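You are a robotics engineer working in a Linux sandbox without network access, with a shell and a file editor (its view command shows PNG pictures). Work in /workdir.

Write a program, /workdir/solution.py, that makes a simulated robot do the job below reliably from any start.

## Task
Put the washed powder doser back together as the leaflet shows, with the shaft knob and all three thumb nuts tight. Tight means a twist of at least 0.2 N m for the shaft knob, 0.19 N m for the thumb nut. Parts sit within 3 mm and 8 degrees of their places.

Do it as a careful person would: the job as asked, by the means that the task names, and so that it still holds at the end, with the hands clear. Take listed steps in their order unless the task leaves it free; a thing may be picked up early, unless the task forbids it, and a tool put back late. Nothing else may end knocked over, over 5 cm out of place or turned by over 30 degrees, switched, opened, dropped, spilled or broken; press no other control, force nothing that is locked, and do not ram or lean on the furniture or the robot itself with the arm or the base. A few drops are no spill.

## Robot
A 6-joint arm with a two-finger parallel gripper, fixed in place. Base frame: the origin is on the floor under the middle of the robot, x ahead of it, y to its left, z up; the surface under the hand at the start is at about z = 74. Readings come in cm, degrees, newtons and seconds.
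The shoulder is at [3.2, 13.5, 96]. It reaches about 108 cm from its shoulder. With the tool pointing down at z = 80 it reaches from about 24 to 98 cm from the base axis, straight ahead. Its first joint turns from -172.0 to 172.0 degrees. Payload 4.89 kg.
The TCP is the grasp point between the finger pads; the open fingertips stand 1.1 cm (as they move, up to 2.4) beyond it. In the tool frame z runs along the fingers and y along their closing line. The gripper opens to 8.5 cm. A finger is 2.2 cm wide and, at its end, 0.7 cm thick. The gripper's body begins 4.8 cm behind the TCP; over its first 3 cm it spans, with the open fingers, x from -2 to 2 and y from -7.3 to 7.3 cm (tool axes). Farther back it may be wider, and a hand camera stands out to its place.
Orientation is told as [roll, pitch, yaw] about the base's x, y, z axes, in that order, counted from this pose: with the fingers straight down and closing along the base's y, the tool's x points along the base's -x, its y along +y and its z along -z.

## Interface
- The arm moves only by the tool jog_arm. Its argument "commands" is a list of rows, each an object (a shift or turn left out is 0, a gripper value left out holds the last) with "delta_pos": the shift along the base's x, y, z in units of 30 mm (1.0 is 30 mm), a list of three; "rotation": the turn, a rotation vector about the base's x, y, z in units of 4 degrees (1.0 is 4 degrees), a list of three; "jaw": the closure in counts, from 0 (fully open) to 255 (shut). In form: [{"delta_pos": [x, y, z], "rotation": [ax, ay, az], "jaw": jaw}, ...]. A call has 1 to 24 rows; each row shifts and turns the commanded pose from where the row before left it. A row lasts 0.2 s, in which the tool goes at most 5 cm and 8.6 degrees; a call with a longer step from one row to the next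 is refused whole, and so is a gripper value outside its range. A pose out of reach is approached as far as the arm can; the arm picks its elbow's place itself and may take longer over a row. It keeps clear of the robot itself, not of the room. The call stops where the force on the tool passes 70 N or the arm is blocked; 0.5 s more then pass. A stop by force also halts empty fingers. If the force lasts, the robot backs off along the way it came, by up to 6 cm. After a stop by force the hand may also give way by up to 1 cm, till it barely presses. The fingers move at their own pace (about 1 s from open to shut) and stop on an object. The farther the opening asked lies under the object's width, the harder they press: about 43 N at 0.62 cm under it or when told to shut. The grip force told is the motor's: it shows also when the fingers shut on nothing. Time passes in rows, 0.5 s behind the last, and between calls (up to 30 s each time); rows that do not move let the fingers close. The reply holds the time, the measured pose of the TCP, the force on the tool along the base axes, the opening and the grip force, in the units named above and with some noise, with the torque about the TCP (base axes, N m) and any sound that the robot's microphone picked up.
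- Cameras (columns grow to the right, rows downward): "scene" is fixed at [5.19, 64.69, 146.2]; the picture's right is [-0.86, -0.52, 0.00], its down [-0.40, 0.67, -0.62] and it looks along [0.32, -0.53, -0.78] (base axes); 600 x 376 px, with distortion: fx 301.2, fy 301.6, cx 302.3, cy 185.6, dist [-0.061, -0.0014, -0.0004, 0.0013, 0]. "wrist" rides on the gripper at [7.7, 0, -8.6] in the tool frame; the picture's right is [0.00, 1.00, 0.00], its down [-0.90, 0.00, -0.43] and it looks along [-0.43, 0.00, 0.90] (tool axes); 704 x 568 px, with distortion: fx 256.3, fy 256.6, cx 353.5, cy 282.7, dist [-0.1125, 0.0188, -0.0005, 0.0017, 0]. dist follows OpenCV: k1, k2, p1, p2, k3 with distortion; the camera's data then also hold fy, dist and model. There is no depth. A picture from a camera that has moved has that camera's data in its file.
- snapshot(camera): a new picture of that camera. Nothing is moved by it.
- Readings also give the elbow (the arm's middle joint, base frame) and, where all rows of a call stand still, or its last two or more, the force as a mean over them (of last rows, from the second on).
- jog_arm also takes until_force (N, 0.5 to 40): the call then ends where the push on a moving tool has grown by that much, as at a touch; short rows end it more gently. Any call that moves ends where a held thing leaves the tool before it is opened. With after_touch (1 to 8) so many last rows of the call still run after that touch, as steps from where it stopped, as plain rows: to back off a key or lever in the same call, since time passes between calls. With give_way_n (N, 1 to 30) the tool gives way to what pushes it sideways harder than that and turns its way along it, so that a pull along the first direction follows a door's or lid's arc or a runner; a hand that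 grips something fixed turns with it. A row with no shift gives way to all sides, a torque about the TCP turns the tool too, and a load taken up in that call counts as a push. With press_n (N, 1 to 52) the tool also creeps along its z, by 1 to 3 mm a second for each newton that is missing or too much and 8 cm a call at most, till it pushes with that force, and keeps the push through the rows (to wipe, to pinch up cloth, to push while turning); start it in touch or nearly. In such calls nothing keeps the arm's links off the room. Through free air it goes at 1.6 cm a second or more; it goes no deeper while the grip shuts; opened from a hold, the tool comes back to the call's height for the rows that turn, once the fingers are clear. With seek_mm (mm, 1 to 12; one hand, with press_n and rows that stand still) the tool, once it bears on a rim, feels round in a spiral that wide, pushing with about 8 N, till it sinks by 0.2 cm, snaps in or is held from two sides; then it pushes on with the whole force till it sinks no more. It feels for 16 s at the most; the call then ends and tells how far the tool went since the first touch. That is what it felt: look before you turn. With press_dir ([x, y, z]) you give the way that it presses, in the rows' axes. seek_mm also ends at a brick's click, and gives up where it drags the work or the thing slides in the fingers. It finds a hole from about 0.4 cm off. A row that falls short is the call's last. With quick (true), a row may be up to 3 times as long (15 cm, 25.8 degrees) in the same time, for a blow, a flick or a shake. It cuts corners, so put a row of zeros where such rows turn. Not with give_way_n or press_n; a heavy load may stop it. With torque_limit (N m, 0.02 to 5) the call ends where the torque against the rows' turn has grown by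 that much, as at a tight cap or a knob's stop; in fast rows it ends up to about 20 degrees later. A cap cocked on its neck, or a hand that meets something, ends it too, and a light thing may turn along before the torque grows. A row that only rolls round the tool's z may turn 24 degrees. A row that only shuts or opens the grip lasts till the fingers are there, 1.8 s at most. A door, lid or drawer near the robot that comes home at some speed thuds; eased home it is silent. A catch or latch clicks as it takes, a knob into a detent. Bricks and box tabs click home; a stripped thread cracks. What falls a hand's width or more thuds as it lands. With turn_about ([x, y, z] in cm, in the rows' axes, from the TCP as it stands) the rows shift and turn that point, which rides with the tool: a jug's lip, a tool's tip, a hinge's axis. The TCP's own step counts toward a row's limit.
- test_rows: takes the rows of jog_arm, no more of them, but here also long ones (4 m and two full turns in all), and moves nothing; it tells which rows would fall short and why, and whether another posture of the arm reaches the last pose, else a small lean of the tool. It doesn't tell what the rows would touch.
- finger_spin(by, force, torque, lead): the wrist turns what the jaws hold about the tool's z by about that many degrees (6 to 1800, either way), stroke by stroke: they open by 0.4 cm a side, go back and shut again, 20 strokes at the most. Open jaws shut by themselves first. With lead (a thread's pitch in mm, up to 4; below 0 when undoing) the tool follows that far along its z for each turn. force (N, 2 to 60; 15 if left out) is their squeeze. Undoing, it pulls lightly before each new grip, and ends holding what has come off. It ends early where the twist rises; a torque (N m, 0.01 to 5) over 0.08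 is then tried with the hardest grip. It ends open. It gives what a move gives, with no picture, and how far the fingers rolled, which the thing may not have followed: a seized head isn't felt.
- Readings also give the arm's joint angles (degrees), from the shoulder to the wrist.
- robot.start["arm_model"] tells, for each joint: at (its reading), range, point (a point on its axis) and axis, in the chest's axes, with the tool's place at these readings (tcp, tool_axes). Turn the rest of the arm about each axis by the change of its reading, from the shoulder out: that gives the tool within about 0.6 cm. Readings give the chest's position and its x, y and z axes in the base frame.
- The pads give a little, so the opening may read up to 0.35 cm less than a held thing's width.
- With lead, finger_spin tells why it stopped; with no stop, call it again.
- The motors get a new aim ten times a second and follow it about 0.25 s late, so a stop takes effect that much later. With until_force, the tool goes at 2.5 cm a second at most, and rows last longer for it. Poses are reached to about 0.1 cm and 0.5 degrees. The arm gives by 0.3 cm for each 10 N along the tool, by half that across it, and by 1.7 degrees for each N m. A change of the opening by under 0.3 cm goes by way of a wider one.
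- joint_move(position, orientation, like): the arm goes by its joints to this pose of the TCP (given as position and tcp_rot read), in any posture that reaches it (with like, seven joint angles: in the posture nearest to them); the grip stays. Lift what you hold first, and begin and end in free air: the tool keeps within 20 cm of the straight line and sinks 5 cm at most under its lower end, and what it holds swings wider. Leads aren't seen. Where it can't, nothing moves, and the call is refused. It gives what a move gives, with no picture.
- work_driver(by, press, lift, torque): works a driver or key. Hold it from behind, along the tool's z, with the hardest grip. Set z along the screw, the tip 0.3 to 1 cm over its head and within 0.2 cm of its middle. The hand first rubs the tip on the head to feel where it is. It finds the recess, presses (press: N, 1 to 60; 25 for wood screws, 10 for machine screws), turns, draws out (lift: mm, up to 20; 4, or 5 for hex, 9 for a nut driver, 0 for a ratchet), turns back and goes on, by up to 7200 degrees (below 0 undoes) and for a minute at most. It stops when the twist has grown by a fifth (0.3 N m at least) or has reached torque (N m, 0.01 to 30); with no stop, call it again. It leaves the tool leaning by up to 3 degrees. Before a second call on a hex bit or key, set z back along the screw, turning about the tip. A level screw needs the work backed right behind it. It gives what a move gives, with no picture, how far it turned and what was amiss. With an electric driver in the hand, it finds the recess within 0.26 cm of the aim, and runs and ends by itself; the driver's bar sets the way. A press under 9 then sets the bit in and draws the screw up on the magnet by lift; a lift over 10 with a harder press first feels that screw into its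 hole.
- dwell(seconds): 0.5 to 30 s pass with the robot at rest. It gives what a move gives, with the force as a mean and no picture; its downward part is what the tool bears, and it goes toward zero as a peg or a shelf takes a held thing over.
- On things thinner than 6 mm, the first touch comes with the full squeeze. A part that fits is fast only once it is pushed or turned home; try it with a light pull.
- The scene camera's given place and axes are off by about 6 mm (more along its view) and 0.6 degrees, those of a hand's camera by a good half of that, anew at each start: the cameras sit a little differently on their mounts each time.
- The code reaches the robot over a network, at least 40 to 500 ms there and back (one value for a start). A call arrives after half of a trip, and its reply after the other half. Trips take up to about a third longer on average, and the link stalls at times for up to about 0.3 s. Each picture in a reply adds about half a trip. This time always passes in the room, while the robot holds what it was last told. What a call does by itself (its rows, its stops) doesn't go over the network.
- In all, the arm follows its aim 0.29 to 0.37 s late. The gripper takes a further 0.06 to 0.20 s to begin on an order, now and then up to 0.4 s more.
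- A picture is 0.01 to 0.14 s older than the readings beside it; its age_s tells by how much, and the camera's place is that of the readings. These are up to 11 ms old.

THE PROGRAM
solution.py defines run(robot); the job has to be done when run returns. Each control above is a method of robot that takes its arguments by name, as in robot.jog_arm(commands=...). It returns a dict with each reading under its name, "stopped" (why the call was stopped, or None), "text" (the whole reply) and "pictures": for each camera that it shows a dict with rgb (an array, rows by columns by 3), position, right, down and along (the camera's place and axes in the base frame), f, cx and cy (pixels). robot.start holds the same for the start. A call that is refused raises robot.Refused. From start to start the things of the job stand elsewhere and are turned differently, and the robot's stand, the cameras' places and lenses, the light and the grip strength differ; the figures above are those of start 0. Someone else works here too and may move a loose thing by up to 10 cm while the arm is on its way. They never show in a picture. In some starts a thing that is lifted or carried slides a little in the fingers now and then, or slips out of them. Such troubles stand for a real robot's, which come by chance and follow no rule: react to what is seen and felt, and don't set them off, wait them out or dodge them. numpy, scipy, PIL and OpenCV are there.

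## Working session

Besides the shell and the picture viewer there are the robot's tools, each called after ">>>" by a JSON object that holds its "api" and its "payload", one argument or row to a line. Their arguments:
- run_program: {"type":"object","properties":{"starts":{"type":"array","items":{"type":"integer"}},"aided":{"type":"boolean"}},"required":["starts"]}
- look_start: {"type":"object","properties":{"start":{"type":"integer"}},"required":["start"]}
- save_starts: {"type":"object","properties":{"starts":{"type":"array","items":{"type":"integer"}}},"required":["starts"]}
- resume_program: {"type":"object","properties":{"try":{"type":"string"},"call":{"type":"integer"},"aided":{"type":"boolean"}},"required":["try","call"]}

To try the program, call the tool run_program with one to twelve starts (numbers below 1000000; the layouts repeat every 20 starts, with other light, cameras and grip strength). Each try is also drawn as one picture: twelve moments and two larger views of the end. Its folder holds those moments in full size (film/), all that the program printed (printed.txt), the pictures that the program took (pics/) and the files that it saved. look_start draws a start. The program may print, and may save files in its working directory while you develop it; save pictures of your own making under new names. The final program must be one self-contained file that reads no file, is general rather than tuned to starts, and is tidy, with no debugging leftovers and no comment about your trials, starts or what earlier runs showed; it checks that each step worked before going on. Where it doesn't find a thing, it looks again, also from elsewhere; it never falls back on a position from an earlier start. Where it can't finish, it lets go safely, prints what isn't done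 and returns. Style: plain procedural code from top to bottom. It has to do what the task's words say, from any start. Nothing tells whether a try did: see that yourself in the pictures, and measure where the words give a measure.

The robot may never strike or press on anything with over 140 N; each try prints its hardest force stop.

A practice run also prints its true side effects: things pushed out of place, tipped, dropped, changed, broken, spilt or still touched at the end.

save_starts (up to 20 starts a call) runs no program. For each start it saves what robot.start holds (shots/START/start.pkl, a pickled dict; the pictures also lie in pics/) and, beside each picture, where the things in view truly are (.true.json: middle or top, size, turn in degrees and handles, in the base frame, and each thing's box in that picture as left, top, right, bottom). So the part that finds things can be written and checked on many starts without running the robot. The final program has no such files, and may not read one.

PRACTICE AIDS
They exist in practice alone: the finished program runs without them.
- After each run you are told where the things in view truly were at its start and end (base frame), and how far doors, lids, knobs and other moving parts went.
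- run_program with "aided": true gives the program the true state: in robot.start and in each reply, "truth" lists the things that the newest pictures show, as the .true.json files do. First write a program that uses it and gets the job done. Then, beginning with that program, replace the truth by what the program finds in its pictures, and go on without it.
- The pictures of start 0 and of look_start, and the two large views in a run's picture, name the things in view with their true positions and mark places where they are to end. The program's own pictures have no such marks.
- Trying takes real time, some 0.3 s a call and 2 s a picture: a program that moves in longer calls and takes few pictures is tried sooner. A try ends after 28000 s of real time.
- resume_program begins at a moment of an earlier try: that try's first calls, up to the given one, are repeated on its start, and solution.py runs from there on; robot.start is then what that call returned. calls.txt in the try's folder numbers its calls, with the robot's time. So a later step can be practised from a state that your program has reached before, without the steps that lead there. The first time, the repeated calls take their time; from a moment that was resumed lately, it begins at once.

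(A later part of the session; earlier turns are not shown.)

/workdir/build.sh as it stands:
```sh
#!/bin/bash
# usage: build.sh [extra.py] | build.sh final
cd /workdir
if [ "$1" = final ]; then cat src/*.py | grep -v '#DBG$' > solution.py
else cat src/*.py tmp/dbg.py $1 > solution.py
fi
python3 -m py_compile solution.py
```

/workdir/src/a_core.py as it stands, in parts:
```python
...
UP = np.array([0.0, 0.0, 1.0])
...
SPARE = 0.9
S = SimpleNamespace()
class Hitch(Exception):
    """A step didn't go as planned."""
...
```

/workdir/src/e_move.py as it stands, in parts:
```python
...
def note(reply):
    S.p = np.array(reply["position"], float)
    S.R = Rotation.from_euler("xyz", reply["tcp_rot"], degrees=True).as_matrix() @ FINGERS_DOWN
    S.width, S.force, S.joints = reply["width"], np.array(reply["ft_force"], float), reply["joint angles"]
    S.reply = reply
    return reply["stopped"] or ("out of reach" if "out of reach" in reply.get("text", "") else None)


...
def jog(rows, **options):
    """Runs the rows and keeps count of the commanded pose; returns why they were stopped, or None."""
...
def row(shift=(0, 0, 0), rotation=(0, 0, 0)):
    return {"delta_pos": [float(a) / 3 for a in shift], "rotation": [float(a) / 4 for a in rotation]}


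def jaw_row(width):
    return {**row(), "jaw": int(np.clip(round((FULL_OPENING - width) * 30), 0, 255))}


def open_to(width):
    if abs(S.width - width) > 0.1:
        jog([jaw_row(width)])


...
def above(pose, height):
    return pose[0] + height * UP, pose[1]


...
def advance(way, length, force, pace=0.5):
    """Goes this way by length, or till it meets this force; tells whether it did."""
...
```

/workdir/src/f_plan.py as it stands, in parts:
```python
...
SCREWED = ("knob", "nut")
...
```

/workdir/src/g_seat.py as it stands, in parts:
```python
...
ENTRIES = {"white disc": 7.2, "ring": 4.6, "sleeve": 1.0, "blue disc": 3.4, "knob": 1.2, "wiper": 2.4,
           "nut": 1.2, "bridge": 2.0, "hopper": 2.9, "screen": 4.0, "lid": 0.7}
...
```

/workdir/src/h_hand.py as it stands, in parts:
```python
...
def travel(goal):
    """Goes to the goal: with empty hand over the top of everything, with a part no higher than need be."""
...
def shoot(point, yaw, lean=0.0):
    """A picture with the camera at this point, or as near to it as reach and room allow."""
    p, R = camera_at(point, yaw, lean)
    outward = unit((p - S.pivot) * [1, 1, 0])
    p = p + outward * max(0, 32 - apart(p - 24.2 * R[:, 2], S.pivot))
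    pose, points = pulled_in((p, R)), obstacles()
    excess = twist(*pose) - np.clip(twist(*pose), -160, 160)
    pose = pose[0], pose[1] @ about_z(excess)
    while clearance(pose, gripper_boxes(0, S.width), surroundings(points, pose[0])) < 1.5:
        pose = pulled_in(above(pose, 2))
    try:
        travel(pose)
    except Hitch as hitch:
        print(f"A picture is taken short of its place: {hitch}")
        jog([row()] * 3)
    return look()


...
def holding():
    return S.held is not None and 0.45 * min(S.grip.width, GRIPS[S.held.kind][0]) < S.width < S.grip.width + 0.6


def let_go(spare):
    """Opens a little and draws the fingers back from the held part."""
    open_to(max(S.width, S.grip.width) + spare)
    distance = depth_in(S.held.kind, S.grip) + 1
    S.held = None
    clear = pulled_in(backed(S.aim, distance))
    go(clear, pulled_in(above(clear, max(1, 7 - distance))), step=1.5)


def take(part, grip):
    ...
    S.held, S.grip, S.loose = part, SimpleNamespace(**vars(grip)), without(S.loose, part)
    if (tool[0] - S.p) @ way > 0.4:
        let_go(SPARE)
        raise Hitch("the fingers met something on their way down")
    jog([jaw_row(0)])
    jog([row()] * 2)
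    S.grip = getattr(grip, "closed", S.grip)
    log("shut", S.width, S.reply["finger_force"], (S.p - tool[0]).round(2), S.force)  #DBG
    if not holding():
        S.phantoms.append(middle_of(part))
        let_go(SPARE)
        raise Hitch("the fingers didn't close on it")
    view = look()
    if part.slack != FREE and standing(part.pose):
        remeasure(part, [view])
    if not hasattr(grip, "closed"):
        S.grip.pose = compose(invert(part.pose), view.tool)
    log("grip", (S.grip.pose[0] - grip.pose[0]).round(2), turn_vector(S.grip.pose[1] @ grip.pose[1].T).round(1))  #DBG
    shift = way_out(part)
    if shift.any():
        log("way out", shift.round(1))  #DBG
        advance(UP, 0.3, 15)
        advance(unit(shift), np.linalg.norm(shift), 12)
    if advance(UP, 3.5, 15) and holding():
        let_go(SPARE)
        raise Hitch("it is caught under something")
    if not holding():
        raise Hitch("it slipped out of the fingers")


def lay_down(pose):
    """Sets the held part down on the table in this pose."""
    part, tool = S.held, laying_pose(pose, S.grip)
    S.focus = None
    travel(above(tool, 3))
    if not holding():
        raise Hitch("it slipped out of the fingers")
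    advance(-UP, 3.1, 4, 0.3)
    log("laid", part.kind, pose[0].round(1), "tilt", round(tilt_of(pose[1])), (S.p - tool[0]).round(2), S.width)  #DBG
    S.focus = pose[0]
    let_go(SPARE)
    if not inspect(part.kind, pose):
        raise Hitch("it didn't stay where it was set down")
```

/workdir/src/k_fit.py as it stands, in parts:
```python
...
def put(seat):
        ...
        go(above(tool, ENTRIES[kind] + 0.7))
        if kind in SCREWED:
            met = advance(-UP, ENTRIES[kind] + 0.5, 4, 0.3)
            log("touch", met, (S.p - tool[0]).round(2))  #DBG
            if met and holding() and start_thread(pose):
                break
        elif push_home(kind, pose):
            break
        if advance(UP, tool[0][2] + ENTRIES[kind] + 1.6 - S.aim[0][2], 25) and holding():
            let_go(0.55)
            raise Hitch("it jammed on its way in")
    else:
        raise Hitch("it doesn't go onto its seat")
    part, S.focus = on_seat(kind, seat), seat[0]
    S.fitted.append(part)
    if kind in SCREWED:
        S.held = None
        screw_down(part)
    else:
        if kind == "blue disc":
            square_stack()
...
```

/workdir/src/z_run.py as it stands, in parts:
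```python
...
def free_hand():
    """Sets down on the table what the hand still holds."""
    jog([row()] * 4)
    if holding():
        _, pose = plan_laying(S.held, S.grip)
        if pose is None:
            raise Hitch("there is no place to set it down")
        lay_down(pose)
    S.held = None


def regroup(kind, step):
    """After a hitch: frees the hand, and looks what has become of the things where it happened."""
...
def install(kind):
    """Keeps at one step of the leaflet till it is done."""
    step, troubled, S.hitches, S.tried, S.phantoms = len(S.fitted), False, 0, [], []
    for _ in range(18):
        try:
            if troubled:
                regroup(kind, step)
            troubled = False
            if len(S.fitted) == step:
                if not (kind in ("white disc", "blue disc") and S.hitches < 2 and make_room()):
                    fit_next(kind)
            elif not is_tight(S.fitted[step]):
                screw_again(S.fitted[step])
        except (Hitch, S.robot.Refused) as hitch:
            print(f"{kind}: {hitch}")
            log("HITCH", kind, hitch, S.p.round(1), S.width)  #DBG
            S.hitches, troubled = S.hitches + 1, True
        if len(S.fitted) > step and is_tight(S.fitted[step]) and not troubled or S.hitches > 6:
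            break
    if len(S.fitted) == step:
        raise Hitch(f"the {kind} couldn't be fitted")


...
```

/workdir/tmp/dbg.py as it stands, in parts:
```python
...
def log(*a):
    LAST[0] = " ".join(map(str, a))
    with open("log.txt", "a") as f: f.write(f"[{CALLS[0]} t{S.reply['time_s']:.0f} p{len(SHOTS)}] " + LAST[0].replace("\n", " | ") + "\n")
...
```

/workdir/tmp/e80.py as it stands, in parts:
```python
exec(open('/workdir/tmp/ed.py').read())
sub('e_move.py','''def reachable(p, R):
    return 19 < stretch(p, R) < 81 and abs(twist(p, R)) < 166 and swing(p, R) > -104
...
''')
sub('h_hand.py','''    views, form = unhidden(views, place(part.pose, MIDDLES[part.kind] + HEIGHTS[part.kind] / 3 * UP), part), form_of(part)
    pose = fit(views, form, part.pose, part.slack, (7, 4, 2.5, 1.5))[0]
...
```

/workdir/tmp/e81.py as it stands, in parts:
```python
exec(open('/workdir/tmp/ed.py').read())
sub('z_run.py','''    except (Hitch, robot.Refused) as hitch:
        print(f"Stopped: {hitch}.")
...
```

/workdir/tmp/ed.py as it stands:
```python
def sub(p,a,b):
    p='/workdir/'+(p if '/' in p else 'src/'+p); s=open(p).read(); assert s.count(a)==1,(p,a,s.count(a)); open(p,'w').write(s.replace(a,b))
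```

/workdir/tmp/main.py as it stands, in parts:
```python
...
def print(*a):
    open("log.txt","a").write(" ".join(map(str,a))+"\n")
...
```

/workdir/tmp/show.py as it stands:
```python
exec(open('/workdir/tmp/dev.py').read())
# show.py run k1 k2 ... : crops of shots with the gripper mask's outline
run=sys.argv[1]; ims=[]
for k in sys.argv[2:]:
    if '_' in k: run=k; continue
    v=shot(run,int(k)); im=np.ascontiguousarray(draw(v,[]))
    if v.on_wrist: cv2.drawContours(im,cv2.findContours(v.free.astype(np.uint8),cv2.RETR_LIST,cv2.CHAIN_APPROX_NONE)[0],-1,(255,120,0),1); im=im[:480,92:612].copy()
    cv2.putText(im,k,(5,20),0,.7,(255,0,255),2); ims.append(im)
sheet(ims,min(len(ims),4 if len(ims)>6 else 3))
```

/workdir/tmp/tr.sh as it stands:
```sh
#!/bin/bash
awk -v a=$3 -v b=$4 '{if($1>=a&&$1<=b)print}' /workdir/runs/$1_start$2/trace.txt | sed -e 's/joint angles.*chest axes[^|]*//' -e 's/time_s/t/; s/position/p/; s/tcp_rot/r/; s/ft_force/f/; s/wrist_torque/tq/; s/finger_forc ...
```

View /workdir/runs/029_start1202/film.png

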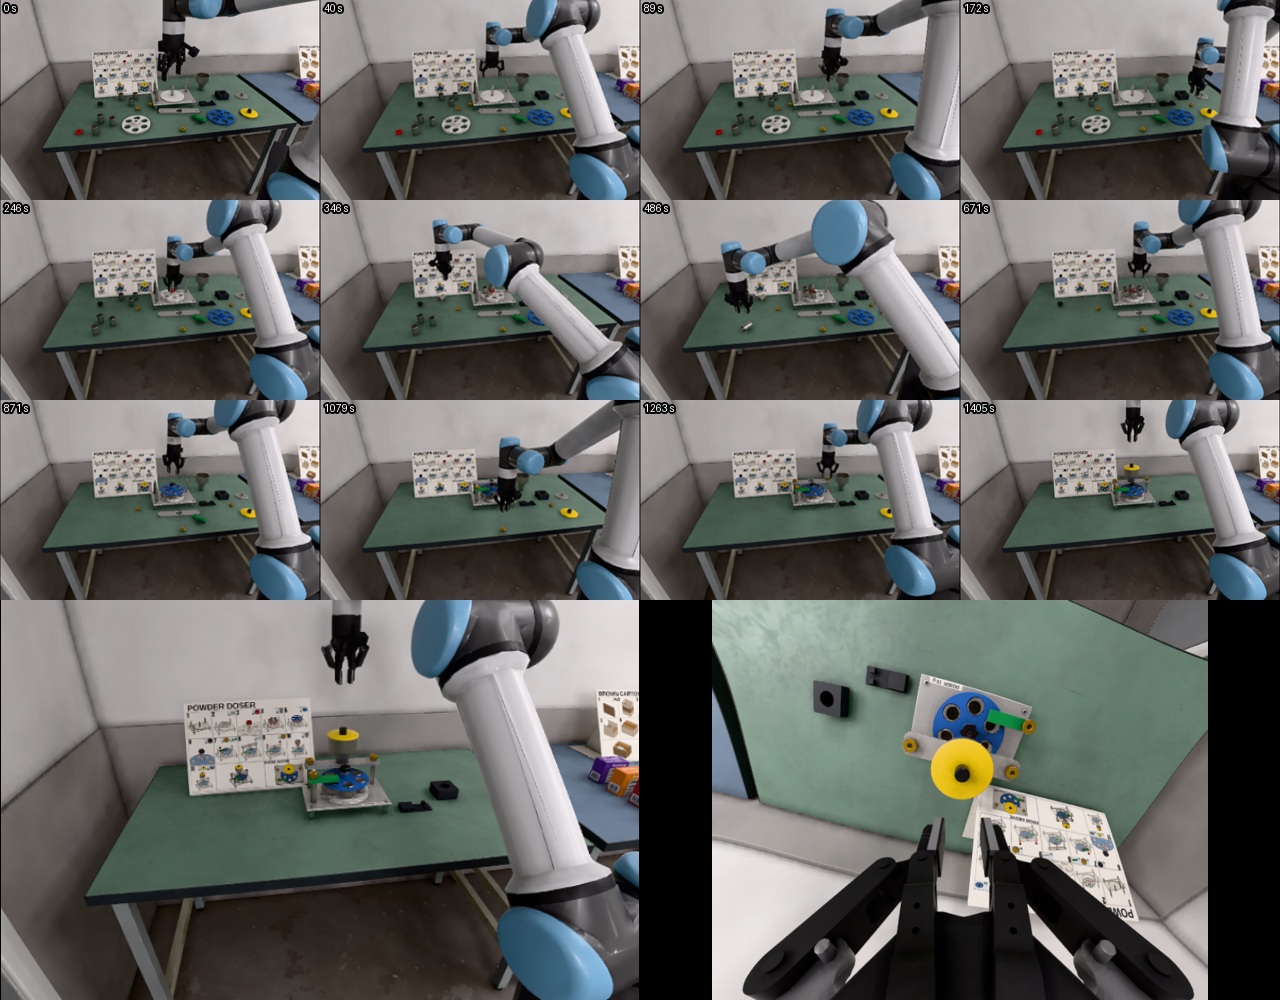

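```bash
cd /workdir; bash tmp/tr.sh 029 1204 62 80 | grep -v snapshot | sed -e 's/| r: [^|]*//; s/| *tq: [^|]*//' | cut -c1-220; python3 tmp/show.py 029_start1204 23 24 25
```

```text
62 jog_arm 3 {} t: 145.4 | p: [53.88, 14.91, 89.32] | f: [0.0, 0.3, -0.2] | width: 3.11 | ff: 37.6 | 
63 jog_arm 21 {'until_force': 8} t: 148.8 | p: [53.92, 15.03, 86.53] | f: [0.8, 2.9, 0.1] | width: 1.38 | ff: 37.6 | | stopped in row 12: the force on the tool changed by as much as was asked; the commanded pose
64 jog_arm 8 {'until_force': 25} t: 150.7 | p: [53.91, 15.0, 86.95] | f: [0.8, 3.5, 2.2] | width: 0.76 | ff: 37.3 | | stopped in row 4: the force on the tool changed by as much as was asked; the commanded pose now
65 jog_arm 4 {} t: 152.5 | p: [53.87, 15.02, 87.36] | f: [2.7, 0.2, -3.5] | width: 0.76 | ff: 38.0 | | stops so far: 1, the hardest at 76 N | stopped in row 4: the force on the tool passed its limit at 76 N (the
66 jog_arm 4 {} t: 154.5 | p: [53.87, 15.02, 87.36] | f: [4.2, -0.1, -3.8] | width: 0.76 | ff: 37.9 | | stops so far: 1, the hardest at 76 N
68 jog_arm 16 {} t: 156.8 | p: [53.85, 15.02, 87.4] | f: [3.9, 2.5, -4.2] | width: 0.76 | ff: 37.8 | | stops so far: 2, the hardest at 76 N | stopped in row 3: the force on the tool passed its limit at 70 N (th
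69 jog_arm 3 {} t: 158.5 | p: [53.85, 15.02, 87.4] | f: [4.3, 1.8, -4.1] | width: 0.76 | ff: 37.9 | | stops so far: 2, the hardest at 76 N
71 jog_arm 7 {} t: 160.7 | p: [53.8, 15.05, 87.54] | f: [3.6, 3.2, -3.1] | width: 0.76 | ff: 37.6 | | stops so far: 3, the hardest at 76 N | stopped in row 3: the force on the tool passed its limit at 70 N (the re
72 jog_arm 3 {} t: 162.3 | p: [53.79, 15.05, 87.54] | f: [5.1, 3.4, -5.6] | width: 0.76 | ff: 37.8 | | stops so far: 3, the hardest at 76 N
74 jog_arm 20 {} t: 164.8 | p: [53.79, 15.05, 87.59] | f: [6.2, 2.0, -4.5] | width: 0.76 | ff: 37.9 | | stops so far: 4, the hardest at 76 N | stopped in row 3: the force on the tool passed its limit at 70 N (t
75 jog_arm 3 {} t: 166.6 | p: [53.78, 15.05, 87.59] | f: [4.9, 3.4, -4.3] | width: 0.76 | ff: 37.6 | | stops so far: 4, the hardest at 76 N
77 jog_arm 10 {} t: 172.7 | p: [53.76, 15.03, 87.71] | f: [6.1, 4.2, -5.2] | width: 0.76 | ff: 38.0 | | stops so far: 5, the hardest at 76 N | stopped in row 3: the force on the tool passed its limit at 70 N (the
78 jog_arm 4 {} t: 174.6 | p: [53.76, 15.03, 87.71] | f: [7.0, 3.7, -4.7] | width: 0.76 | ff: 37.7 | | stops so far: 5, the hardest at 76 N
79 jog_arm 16 {} t: 176.4 | p: [53.59, 14.98, 91.42] | f: [0.1, -0.2, -0.5] | width: 0.01 | ff: 22.9 | | stops so far: 5, the hardest at 76 N | stopped in row 4: the held thing left the tool; the commanded pos
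80 jog_arm 3 {} t: 178.2 | p: [53.58, 14.92, 91.43] | f: [0.4, 0.0, 0.1] | width: 0.01 | ff: 22.9 | | stops so far: 5, the hardest at 76 N
```

View /workdir/tmp/v.png

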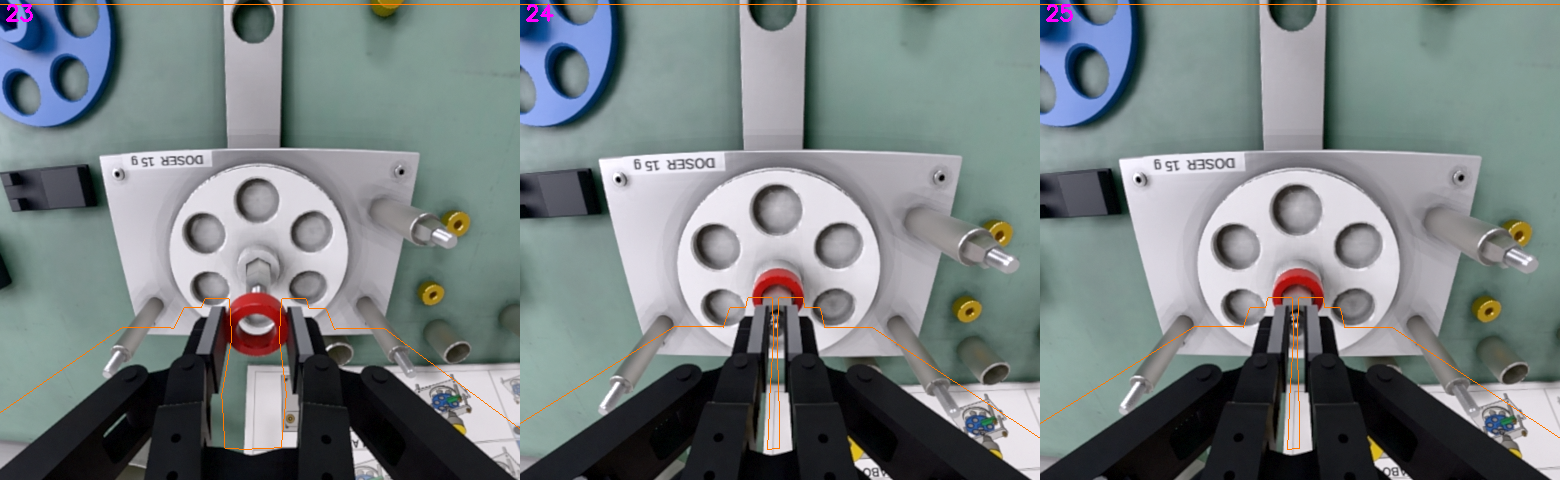

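```bash
cd /workdir; cat > tmp/e82.py <<'E'
exec(open('/workdir/tmp/ed.py').read())
sub('e_move.py','''    S.width, S.force, S.joints = reply["width"], np.array(reply["ft_force"], float), reply["joint angles"]
    S.reply = reply
''','''    S.reply, S.width, S.force = reply, reply["width"], np.array(reply["ft_force"], float)
''')
sub('h_hand.py','''def let_go(spare):
''','''def check_hold():
    if not holding():
        raise Hitch("it slipped out of the fingers")


def let_go(spare):
''')
sub('h_hand.py','''        raise Hitch("it is caught under something")
    if not holding():
        raise Hitch("it slipped out of the fingers")
''','''        raise Hitch("it is caught under something")
    check_hold()
''')
sub('h_hand.py','''    travel(above(tool, 3))
    if not holding():
        raise Hitch("it slipped out of the fingers")
''','''    travel(above(tool, 3))
    check_hold()
''')
sub('h_hand.py','''        print(f"A picture is taken short of its place: {hitch}")
''','''        if "out of reach" not in str(hitch):
            raise
''')
sub('k_fit.py','''        if not holding():
            raise Hitch("it slipped out of the fingers")
''','''        check_hold()
''')
sub('k_fit.py','''            break
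        if advance(UP, tool[0][2] + ENTRIES[kind] + 1.6 - S.aim[0][2], 25) and holding():
            let_go(0.55)
            raise Hitch("it jammed on its way in")
''','''            break
        check_hold()
        if advance(UP, tool[0][2] + ENTRIES[kind] + 1.6 - S.aim[0][2], 25):
            check_hold()
            let_go(0.55)
            raise Hitch("it jammed on its way in")
''')
sub('z_run.py','''    """Sets down on the table what the hand still holds."""
''','''    """Sets down on the table what the hand still holds. Fingers that lost their part may have shut on the doser."""
''')
sub('z_run.py','''        lay_down(pose)
    S.held = None
''','''        lay_down(pose)
    elif S.reply["finger_force"] > 5:
        open_to(S.width + SPARE)
    S.held = None
''')
E
python3 tmp/e82.py; grep -n "wiper" runs/029_start1208/log.txt | grep -v steady | cut -d: -f2- | cut -c1-150 | head -60
```

```text
[265 t578 p71] plan wiper -inf
[265 t578 p71] take wiper [ 32.6 -45.6  75.4] tilt 95 grip [-2.39  1.75  0.45] 1.38 lean 39
[273 t598 p74] remeasure wiper [ 0.09 -0.    0.14] [ 1.  -1.1 -0.1] 0.63
[275 t600 p75] remeasure wiper [-0.   -0.   -0.03] [-0.2 -0.8  0.1] 0.64
[281 t612 p75] HITCH wiper the fingers didn't close on it [ 35.1 -49.5  83.4] 3.23
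[288 t629 p78] recognise wiper [ 32.8 -44.8  74. ] -> [ 33.4 -44.5  75. ] tilt 47 0.68
[288 t629 p78] recognise wiper [ 34.2 -47.6  74.6] -> [ 33.3 -46.1  75.7] tilt 133 0.47
[288 t629 p78] recognise wiper [ 32.2 -43.2  76.1] -> [ 32.6 -45.   75.8] tilt 132 0.69
[288 t629 p78] recognise wiper [ 30.6 -40.4  81.1] -> [ 31.3 -41.9  80.8] tilt 110 0.41
[288 t629 p78] recognise wiper [ 37.  -46.4  81.1] -> [ 37.6 -46.1  81.3] tilt 69 0.67
[295 t661 p81] recognise wiper [ 32.6 -45.   75.8] -> [ 33.4 -44.5  75.2] tilt 48 0.73
[295 t661 p81] plan wiper -inf
[295 t661 p81] take wiper [ 33.4 -44.5  75.2] tilt 48 grip [3.14 1.45 1.78] 2.67 lean 0
[304 t690 p84] remeasure wiper [ 0.02 -0.01  0.04] [-0.  -0.2 -0.3] 0.7
[306 t692 p85] remeasure wiper [0.01 0.   0.03] [ 0.4 -0.1 -0.1] 0.67
[314 t711 p86] laid wiper [ 18.4 -75.   75.2] tilt 48 [-0.15  0.08  0.25] 1.4
[322 t732 p89] recognise wiper [ 18.4 -75.   75.2] -> [ 18.3 -74.9  75.2] tilt 89 0.68
[322 t732 p89] plan wiper -inf
[322 t732 p89] take wiper [ 18.3 -74.9  75.2] tilt 89 grip [-1.76 -2.03  0.62] 1.33 lean 0
[331 t759 p92] remeasure wiper [ 0.03 -0.03 -0.05] [0.7 1.1 0.1] 0.83
[333 t761 p93] remeasure wiper [-0.01  0.   -0.03] [ 0.4 -1.4 -0.1] 0.51
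[341 t778 p94] laid wiper [ 18.1 -75.3  75.2] tilt 89 [ 0.02 -0.13  0.12] 1.44
[349 t799 p97] recognise wiper [ 18.1 -75.3  75.2] -> [ 17.9 -75.2  75.5] tilt 85 0.65
[349 t799 p97] plan wiper -inf
[349 t799 p97] take wiper [ 17.9 -75.2  75.5] tilt 85 grip [-2.88  1.4   0.71] 1.37 lean 39
[357 t825 p100] remeasure wiper [ 0.06  0.04 -0.4 ] [ 1.9 -5.8  1. ] 0.9
[359 t827 p101] remeasure wiper [-0.01  0.01  0.02] [-0.1 -0.   0. ] 0.91
[367 t846 p102] laid wiper [ 18.4 -75.3  78.4] tilt 90 [-0.07 -0.08  0.11] 1.27
[375 t866 p105] recognise wiper [ 18.4 -75.3  78.4] -> [ 18.4 -75.2  78.4] tilt 90 0.9
[375 t866 p105] plan wiper -inf
[375 t866 p105] take wiper [ 18.4 -75.2  78.4] tilt 90 grip [ 0.21 -0.    1.51] 2.2 lean 49
[384 t892 p108] remeasure wiper [-0.02 -0.01 -0.06] [-0.1  0.   0.9] 0.85
[386 t895 p109] remeasure wiper [0.01 0.   0.  ] [ 0.1 -0.1 -0.5] 0.82
[394 t915 p110] laid wiper [ 18.1 -74.9  75.1] tilt 14 [-0.04 -0.09  0.01] 2.2
[402 t936 p113] recognise wiper [ 18.1 -74.9  75.1] -> [ 18.1 -75.   75. ] tilt 13 0.85
[402 t936 p113] plan wiper 1.18
[402 t936 p113] take wiper [ 18.1 -75.   75. ] tilt 13 grip [-1.    0.    2.66] 2.2 lean 13
[411 t963 p116] remeasure wiper [ 0.   -0.09 -0.03] [-6.3 -3.7 -1.6] 0.9
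[413 t965 p117] remeasure wiper [-0.01  0.    0.  ] [1.1 0.8 0.3] 0.71
[420 t977 p118] HITCH wiper the move ended early (stopped in row 1: the held thing left the tool; the commanded pose is now the measured one) [ 16.7 -
[427 t992 p121] recognise wiper [ 16.  -76.5  74. ] -> [ 15.3 -76.1  75.1] tilt 89 0.81
[434 t1016 p124] recognise wiper [ 15.3 -76.1  75.1] -> [ 15.3 -76.1  75.1] tilt 90 0.73
[434 t1016 p124] plan wiper -inf
[434 t1016 p124] take wiper [ 15.3 -76.1  75.1] tilt 90 grip [-2.74  2.03  0.6 ] 1.22 lean 0
[443 t1044 p127] remeasure wiper [-0.01 -0.01  0.01] [-0.8 -0.3  0.1] 0.61
[445 t1046 p128] remeasure wiper [-0.01 -0.04 -0.01] [0.2 0.2 0.1] 0.72
[453 t1062 p129] laid wiper [ 17.5 -74.8  75.2] tilt 90 [ 0.07  0.08 -0.05] 1.28
[461 t1082 p132] recognise wiper [ 17.5 -74.8  75.2] -> [ 17.6 -74.7  75.1] tilt 90 0.75
[461 t1082 p132] plan wiper -inf
[461 t1082 p132] take wiper [ 17.6 -74.7  75.1] tilt 90 grip [-3.2   1.82  0.6 ] 1.2 lean 34
[469 t1108 p135] remeasure wiper [-0.01 -0.05 -0.04] [-0.3 -0.9  0.3] 0.9
[471 t1111 p136] remeasure wiper [0.01 0.01 0.  ] [ 0.1 -0.4 -0.2] 0.74
[479 t1130 p137] laid wiper [ 18.  -75.   78.4] tilt 90 [-0.01  0.    0.05] 1.34
[487 t1151 p140] recognise wiper [ 18.  -75.   78.4] -> [ 18.1 -74.9  78.4] tilt 90 0.95
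[487 t1151 p140] plan wiper -inf
[487 t1151 p140] take wiper [ 18.1 -74.9  78.4] tilt 90 grip [ 0.1  -0.    1.41] 2.2 lean 42
[497 t1181 p143] remeasure wiper [ 0.02 -0.02 -0.01] [0.  0.2 4.2] 0.8
[499 t1183 p144] remeasure wiper [-0.01 -0.   -0.14] [ 0.   0.1 -0.2] 0.85
[507 t1203 p145] laid wiper [ 18.1 -74.9  75.1] tilt 14 [-0.11 -0.2   0.42] 2.18
[515 t1223 p148] recognise wiper [ 18.1 -74.9  75.1] -> [ 18.  -75.1  75. ] tilt 13 0.88
```

```bash
cd /workdir; cat tmp/x_fault.py | head -50
```

```text
NAMES={'white dosing disc':'white disc','blue dosing disc':'blue disc','dosing sleeve':'sleeve','spacer ring':'ring','powder wiper':'wiper','hopper bridge':'bridge','steel hopper':'hopper','lump screen':'screen','hopper lid':'lid','shaft knob':'knob','thumb nut':'nut'}
ARMED=[False]; RNG=[None]; DONE=set()
_put, _jog, _regroup, _install = put, jog, regroup, install
def put(seat):
    if RNG[0] is None: RNG[0]=np.random.default_rng(int(abs(S.base[0][0]*10000)))
    ARMED[0] = len(S.fitted) not in DONE and RNG[0].random() < CHANCE.get(S.held.kind, 0)
    DONE.add(len(S.fitted))
    _put(seat)
def jog(rows, **options):
    if ARMED[0] and len(rows) > 6:
        ARMED[0]=False
        way=np.cumsum([np.multiply(r["delta_pos"],3) for r in rows],0)+S.aim[0]
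        near=[k for k in range(len(rows)-2) if apart(way[k],S.base[0])<NEAR]
        k=max(0,int(RNG[0].choice(near))-2) if near else len(rows)-4
        rows=list(rows[:k+4]); rows[k]={**rows[k],"jaw":jaw_row(S.width+1.5)["jaw"]}
        _jog(rows+[row()]*4); _jog([jaw_row(0)])
        log("TOSSED",S.held.kind,len(S.fitted),place(invert(S.base),S.p).round(1)); checkpoint()
        return "tossed"
    return _jog(rows, **options)
def tell(kind):
    for t in TRUTH:
        if NAMES.get(t["name"])==kind:
            p=np.array(t["centre"],float)
            if not any(q.kind==kind and np.linalg.norm(middle_of(q)-p)<.5 for q in S.fitted): log("TRUE",kind,place(invert(S.base),p).round(1),t.get("size"),"known" if any(q.kind==kind and np.linalg.norm(middle_of(q)-p)<1.3 for q in S.loose) else "UNKNOWN")
def regroup(kind, step):
    _regroup(kind, step); tell(kind)
    if missed(kind) and S.hitches >= 2: raise Lost()
class Lost(Exception): pass
def install(kind):
    try: _install(kind)
    except (Lost, Hitch) as e:
        log("RESULT LOST", kind, repr(e)); print("LOST", kind); checkpoint()
        if kind not in ("sleeve","nut","knob"): raise Hitch("lost")
        stand_clear(); S.fitted.append(on_seat(kind, seat_of(kind))); S.fitted[-1].torque=1
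        odd=[p for p in S.loose if p.kind==kind and not (p.slack!=FREE)]
        if missed(kind)<0 and odd: odd[0].kind=kind; S.leaflet=np.r_[S.leaflet,place(odd[0].pose,BODIES[kind])]; S.loose=without(S.loose,odd[0])
```

```bash
cd /workdir; cat > tmp/e83.py <<'E'
exec(open('/workdir/tmp/ed.py').read())
sub('z_run.py','for _ in range(18):','for _ in range(26):')
sub('z_run.py','S.hitches > 6','S.hitches > 8')
E
python3 tmp/e83.py; cat > tmp/x_low.py <<'E'
# harness: each part is let fall once while it is lowered onto its seat, and the fingers shut again
_put, _advance = put, advance
ARMED=[None]; DONE=set(); RNG=[None]
def put(seat):
    if RNG[0] is None: RNG[0]=np.random.default_rng(int(abs(S.base[0][0]*10000)))
    n=len(S.fitted)
    ARMED[0]=S.held.kind if n not in DONE and n not in (3,4,5,6) else None
    DONE.add(n)
    _put(seat)
def advance(way, length, force, pace=0.5):
    if ARMED[0] and way[2] < -0.99 and S.held:
        kind, ARMED[0] = ARMED[0], None
        first = 0.7 + RNG[0].uniform(0.25, 0.85) * (0.5 if kind in SCREWED else ENTRIES[kind])
        if _advance(way, first, force, pace): return True
        jog([jaw_row(S.width + 0.5), row(), row()]); jog([jaw_row(0)])
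        log("TOSSED", kind, round(first, 1), S.width)
        return True if S.width < 0.1 else _advance(way, length - first, force, pace)
    return _advance(way, length, force, pace)
E
./build.sh tmp/x_low.py
```

```text
(no output)
```

>>> {"api": "run_program", "payload": {
  "starts": [101,106,109],
  "aided": true
}}

```text
start 101: the program ran to its end; ended at 1201 s after 606 calls; force stops 0; side effects: none; picture: runs/030_start101/film.png
truly, at the start (base frame, cm): white dosing disc middle [61.9, -1.3, 75.3], turned -132.0 degrees; blue dosing disc middle [28.7, -36.6, 75.1], turned -128.0 degrees; dosing sleeve middle [68.0, -41.5, 76.3], turned -143.0 degrees; dosing sleeve middle [44.1, -23.0, 76.3], turned 143.0 degrees; dosing sleeve middle [49.6, -18.5, 76.3], turned 28.0 degrees; dosing sleeve middle [74.9, -10.2, 76.3], turned -116.0 degrees; dosing sleeve middle [68.1, -16.5, 76.3], turned 159.0 degrees; dosing sleeve middle [67.7, 13.8, 76.3], turned -173.0 degrees; spacer ring middle [74.0, -19.5, 74.6], turned -82.0 degrees; powder wiper middle [59.8, -50.0, 75.1], turned -178.0 degrees; hopper bridge middle [41.6, -13.6, 74.5], turned 44.0 degrees; steel hopper middle [33.6, -54.4, 80.2], turned -135.0 degrees; lump screen middle [25.1, -67.8, 75.5], turned 149.0 degrees; hopper lid middle [10.6, -49.0, 75.5], turned -159.0 degrees; shaft knob middle [87.6, -10.4, 75.1], turned 140.0 degrees; thumb nut middle [78.3, 10.7, 74.8], turned -157.0 degrees
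truly, at the end (base frame, cm): white dosing disc middle [59.4, -31.1, 79.9], turned -135.0 degrees; blue dosing disc middle [59.4, -31.1, 83.5], turned -75.0 degrees; dosing sleeve middle [56.1, -27.7, 80.9], turned 173.0 degrees; dosing sleeve middle [64.1, -29.9, 80.9], turned -48.0 degrees; dosing sleeve middle [54.8, -32.4, 80.9], turned 138.0 degrees; dosing sleeve middle [60.6, -26.6, 80.9], turned 99.0 degrees; dosing sleeve middle [58.1, -35.7, 80.9], turned 130.0 degrees; powder wiper middle [61.5, -23.4, 84.5], turned -135.0 degrees; hopper bridge middle [62.7, -34.5, 85.7], turned -135.0 degrees; steel hopper middle [62.8, -34.5, 89.0], turned -100.0 degrees; hopper lid middle [62.7, -34.5, 95.5], turned -100.0 degrees; shaft knob middle [59.4, -31.1, 85.7], turned -111.0 degrees; thumb nut middle [55.7, -41.6, 87.0], turned -69.0 degrees; thumb nut middle [69.9, -27.4, 87.0], turned 149.0 degrees; thumb nut middle [63.6, -21.2, 86.5], turned -137.0 degrees; leaflet middle [92.5, -31.6, 87.3], turned -136.0 degrees
white disc: it isn't where it was
white disc: it jammed on its way in
ring: it slipped out of the fingers
blue disc: it slipped out of the fingers
wiper: it slipped out of the fingers
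bridge: it slipped out of the fingers
The doser is assembled.

start 106: the program ran to its end; ended at 1340 s after 681 calls; force stops 0; side effects: none; picture: runs/030_start106/film.png
truly, at the start (base frame, cm): white dosing disc middle [57.3, -1.6, 75.3], turned -128.0 degrees; blue dosing disc middle [27.6, -29.8, 75.1], turned -145.0 degrees; dosing sleeve middle [71.6, 17.5, 76.3], turned -10.0 degrees; dosing sleeve middle [71.8, -4.0, 76.3], turned -53.0 degrees; dosing sleeve middle [83.0, 13.9, 76.3], turned -111.0 degrees; dosing sleeve middle [75.2, -15.8, 76.3], turned 8.0 degrees; dosing sleeve middle [85.7, -11.4, 76.3], turned -134.0 degrees; dosing sleeve middle [81.8, -5.6, 76.3], turned 24.0 degrees; spacer ring middle [73.4, 8.2, 74.6], turned -88.0 degrees; powder wiper middle [12.3, -52.0, 75.1], turned 103.0 degrees; hopper bridge middle [44.7, -14.2, 74.5], turned -25.0 degrees; steel hopper middle [55.6, -45.0, 79.6], turned -39.0 degrees; lump screen middle [25.9, -62.3, 75.5], turned 101.0 degrees; hopper lid middle [15.9, -39.5, 75.5], turned 47.0 degrees; shaft knob middle [65.5, -15.4, 75.1], turned -179.0 degrees; thumb nut middle [44.2, 1.7, 74.8], turned 14.0 degrees
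truly, at the end (base frame, cm): white dosing disc middle [55.9, -27.6, 79.9], turned -135.0 degrees; blue dosing disc middle [55.9, -27.6, 83.5], turned -135.0 degrees; dosing sleeve middle [51.2, -28.8, 80.9], turned -132.0 degrees; dosing sleeve middle [60.5, -26.4, 80.9], turned -9.0 degrees; dosing sleeve middle [54.6, -32.2, 80.9], turned -165.0 degrees; dosing sleeve middle [57.1, -23.0, 80.9], turned 165.0 degrees; dosing sleeve middle [52.5, -24.2, 80.9], turned 25.0 degrees; powder wiper middle [58.0, -19.9, 84.5], turned -134.0 degrees; hopper bridge middle [59.3, -31.0, 85.7], turned -135.0 degrees; steel hopper middle [59.2, -31.0, 89.0], turned -22.0 degrees; hopper lid middle [59.2, -31.0, 95.5], turned 92.0 degrees; shaft knob middle [55.9, -27.6, 85.7], turned 69.0 degrees; thumb nut middle [60.1, -17.7, 86.5], turned 104.0 degrees; thumb nut middle [52.2, -38.1, 87.0], turned -104.0 degrees; thumb nut middle [66.3, -23.9, 87.0], turned -30.0 degrees; leaflet middle [90.7, -29.1, 87.3], turned -135.0 degrees
white disc: it jammed on its way in
ring: it jammed on its way in
blue disc: it slipped out of the fingers
wiper: it slipped out of the fingers
bridge: it slipped out of the fingers
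screen: it slipped out of the fingers
The doser is assembled.

start 109: the program ran to its end; ended at 1157 s after 580 calls; force stops 0; side effects: none; picture: runs/030_start109/film.png
truly, at the start (base frame, cm): white dosing disc middle [50.9, -4.9, 75.3], turned -135.0 degrees; blue dosing disc middle [23.4, -30.3, 75.1], turned 77.0 degrees; dosing sleeve middle [28.5, -16.3, 76.3], turned -35.0 degrees; dosing sleeve middle [61.0, -26.2, 76.3], turned 111.0 degrees; dosing sleeve middle [58.8, -16.2, 76.3], turned 49.0 degrees; dosing sleeve middle [78.9, -9.9, 76.3], turned 138.0 degrees; dosing sleeve middle [49.6, -19.6, 76.3], turned -147.0 degrees; dosing sleeve middle [66.6, -15.9, 76.3], turned -69.0 degrees; spacer ring middle [76.1, 7.5, 74.6], turned -37.0 degrees; powder wiper middle [30.5, -46.6, 75.7], turned -100.0 degrees; hopper bridge middle [39.1, -18.9, 74.5], turned -45.0 degrees; steel hopper middle [38.2, -54.7, 79.6], turned 147.0 degrees; lump screen middle [13.9, -66.0, 75.5], turned -39.0 degrees; hopper lid middle [13.3, -45.2, 75.5], turned -127.0 degrees; shaft knob middle [60.6, 3.4, 75.1], turned 82.0 degrees; thumb nut middle [69.2, -20.8, 74.8], turned -27.0 degrees
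truly, at the end (base frame, cm): white dosing disc middle [48.8, -34.7, 79.9], turned -135.0 degrees; blue dosing disc middle [48.8, -34.6, 83.5], turned 105.0 degrees; dosing sleeve middle [44.1, -35.9, 80.9], turned -94.0 degrees; dosing sleeve middle [50.1, -30.0, 80.9], turned 17.0 degrees; dosing sleeve middle [47.5, -39.3, 80.9], turned 91.0 degrees; dosing sleeve middle [53.4, -33.4, 80.9], turned 152.0 degrees; dosing sleeve middle [45.4, -31.2, 80.9], turned -54.0 degrees; powder wiper middle [50.7, -26.8, 84.5], turned -139.0 degrees; hopper bridge middle [52.2, -38.1, 85.7], turned -135.0 degrees; steel hopper middle [52.2, -38.1, 89.0], turned 164.0 degrees; hopper lid middle [52.2, -38.1, 95.5], turned -82.0 degrees; shaft knob middle [48.8, -34.6, 85.7], turned 178.0 degrees; thumb nut middle [59.3, -31.0, 87.0], turned 98.0 degrees; thumb nut middle [45.1, -45.1, 87.0], turned -147.0 degrees; thumb nut middle [53.0, -24.7, 86.5], turned 101.0 degrees; wiper rest middle [29.8, -45.8, 74.8], turned -150.0 degrees
white disc: it jammed on its way in
ring: it slipped out of the fingers
wiper: it slipped out of the fingers
bridge: it isn't where it was
screen: it slipped out of the fingers
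The doser is assembled.
```

```bash
cd /workdir && ./build.sh final && python3 tmp/lint.py; wc -l solution.py; grep -n "DBG\|pickle\|open(" solution.py | head
```

```text
attrs never read set()
unused top ['run']
undefined {'fault', 'hitch'}
long [] 2074
['    pale, table, light = pale_colour(colour), table_colour(colour), np.log(colour.sum(-1) + 30)', '    light = np.log(colour[..., 0] + colour[..., 2] + 30)']
2074 solution.py
```

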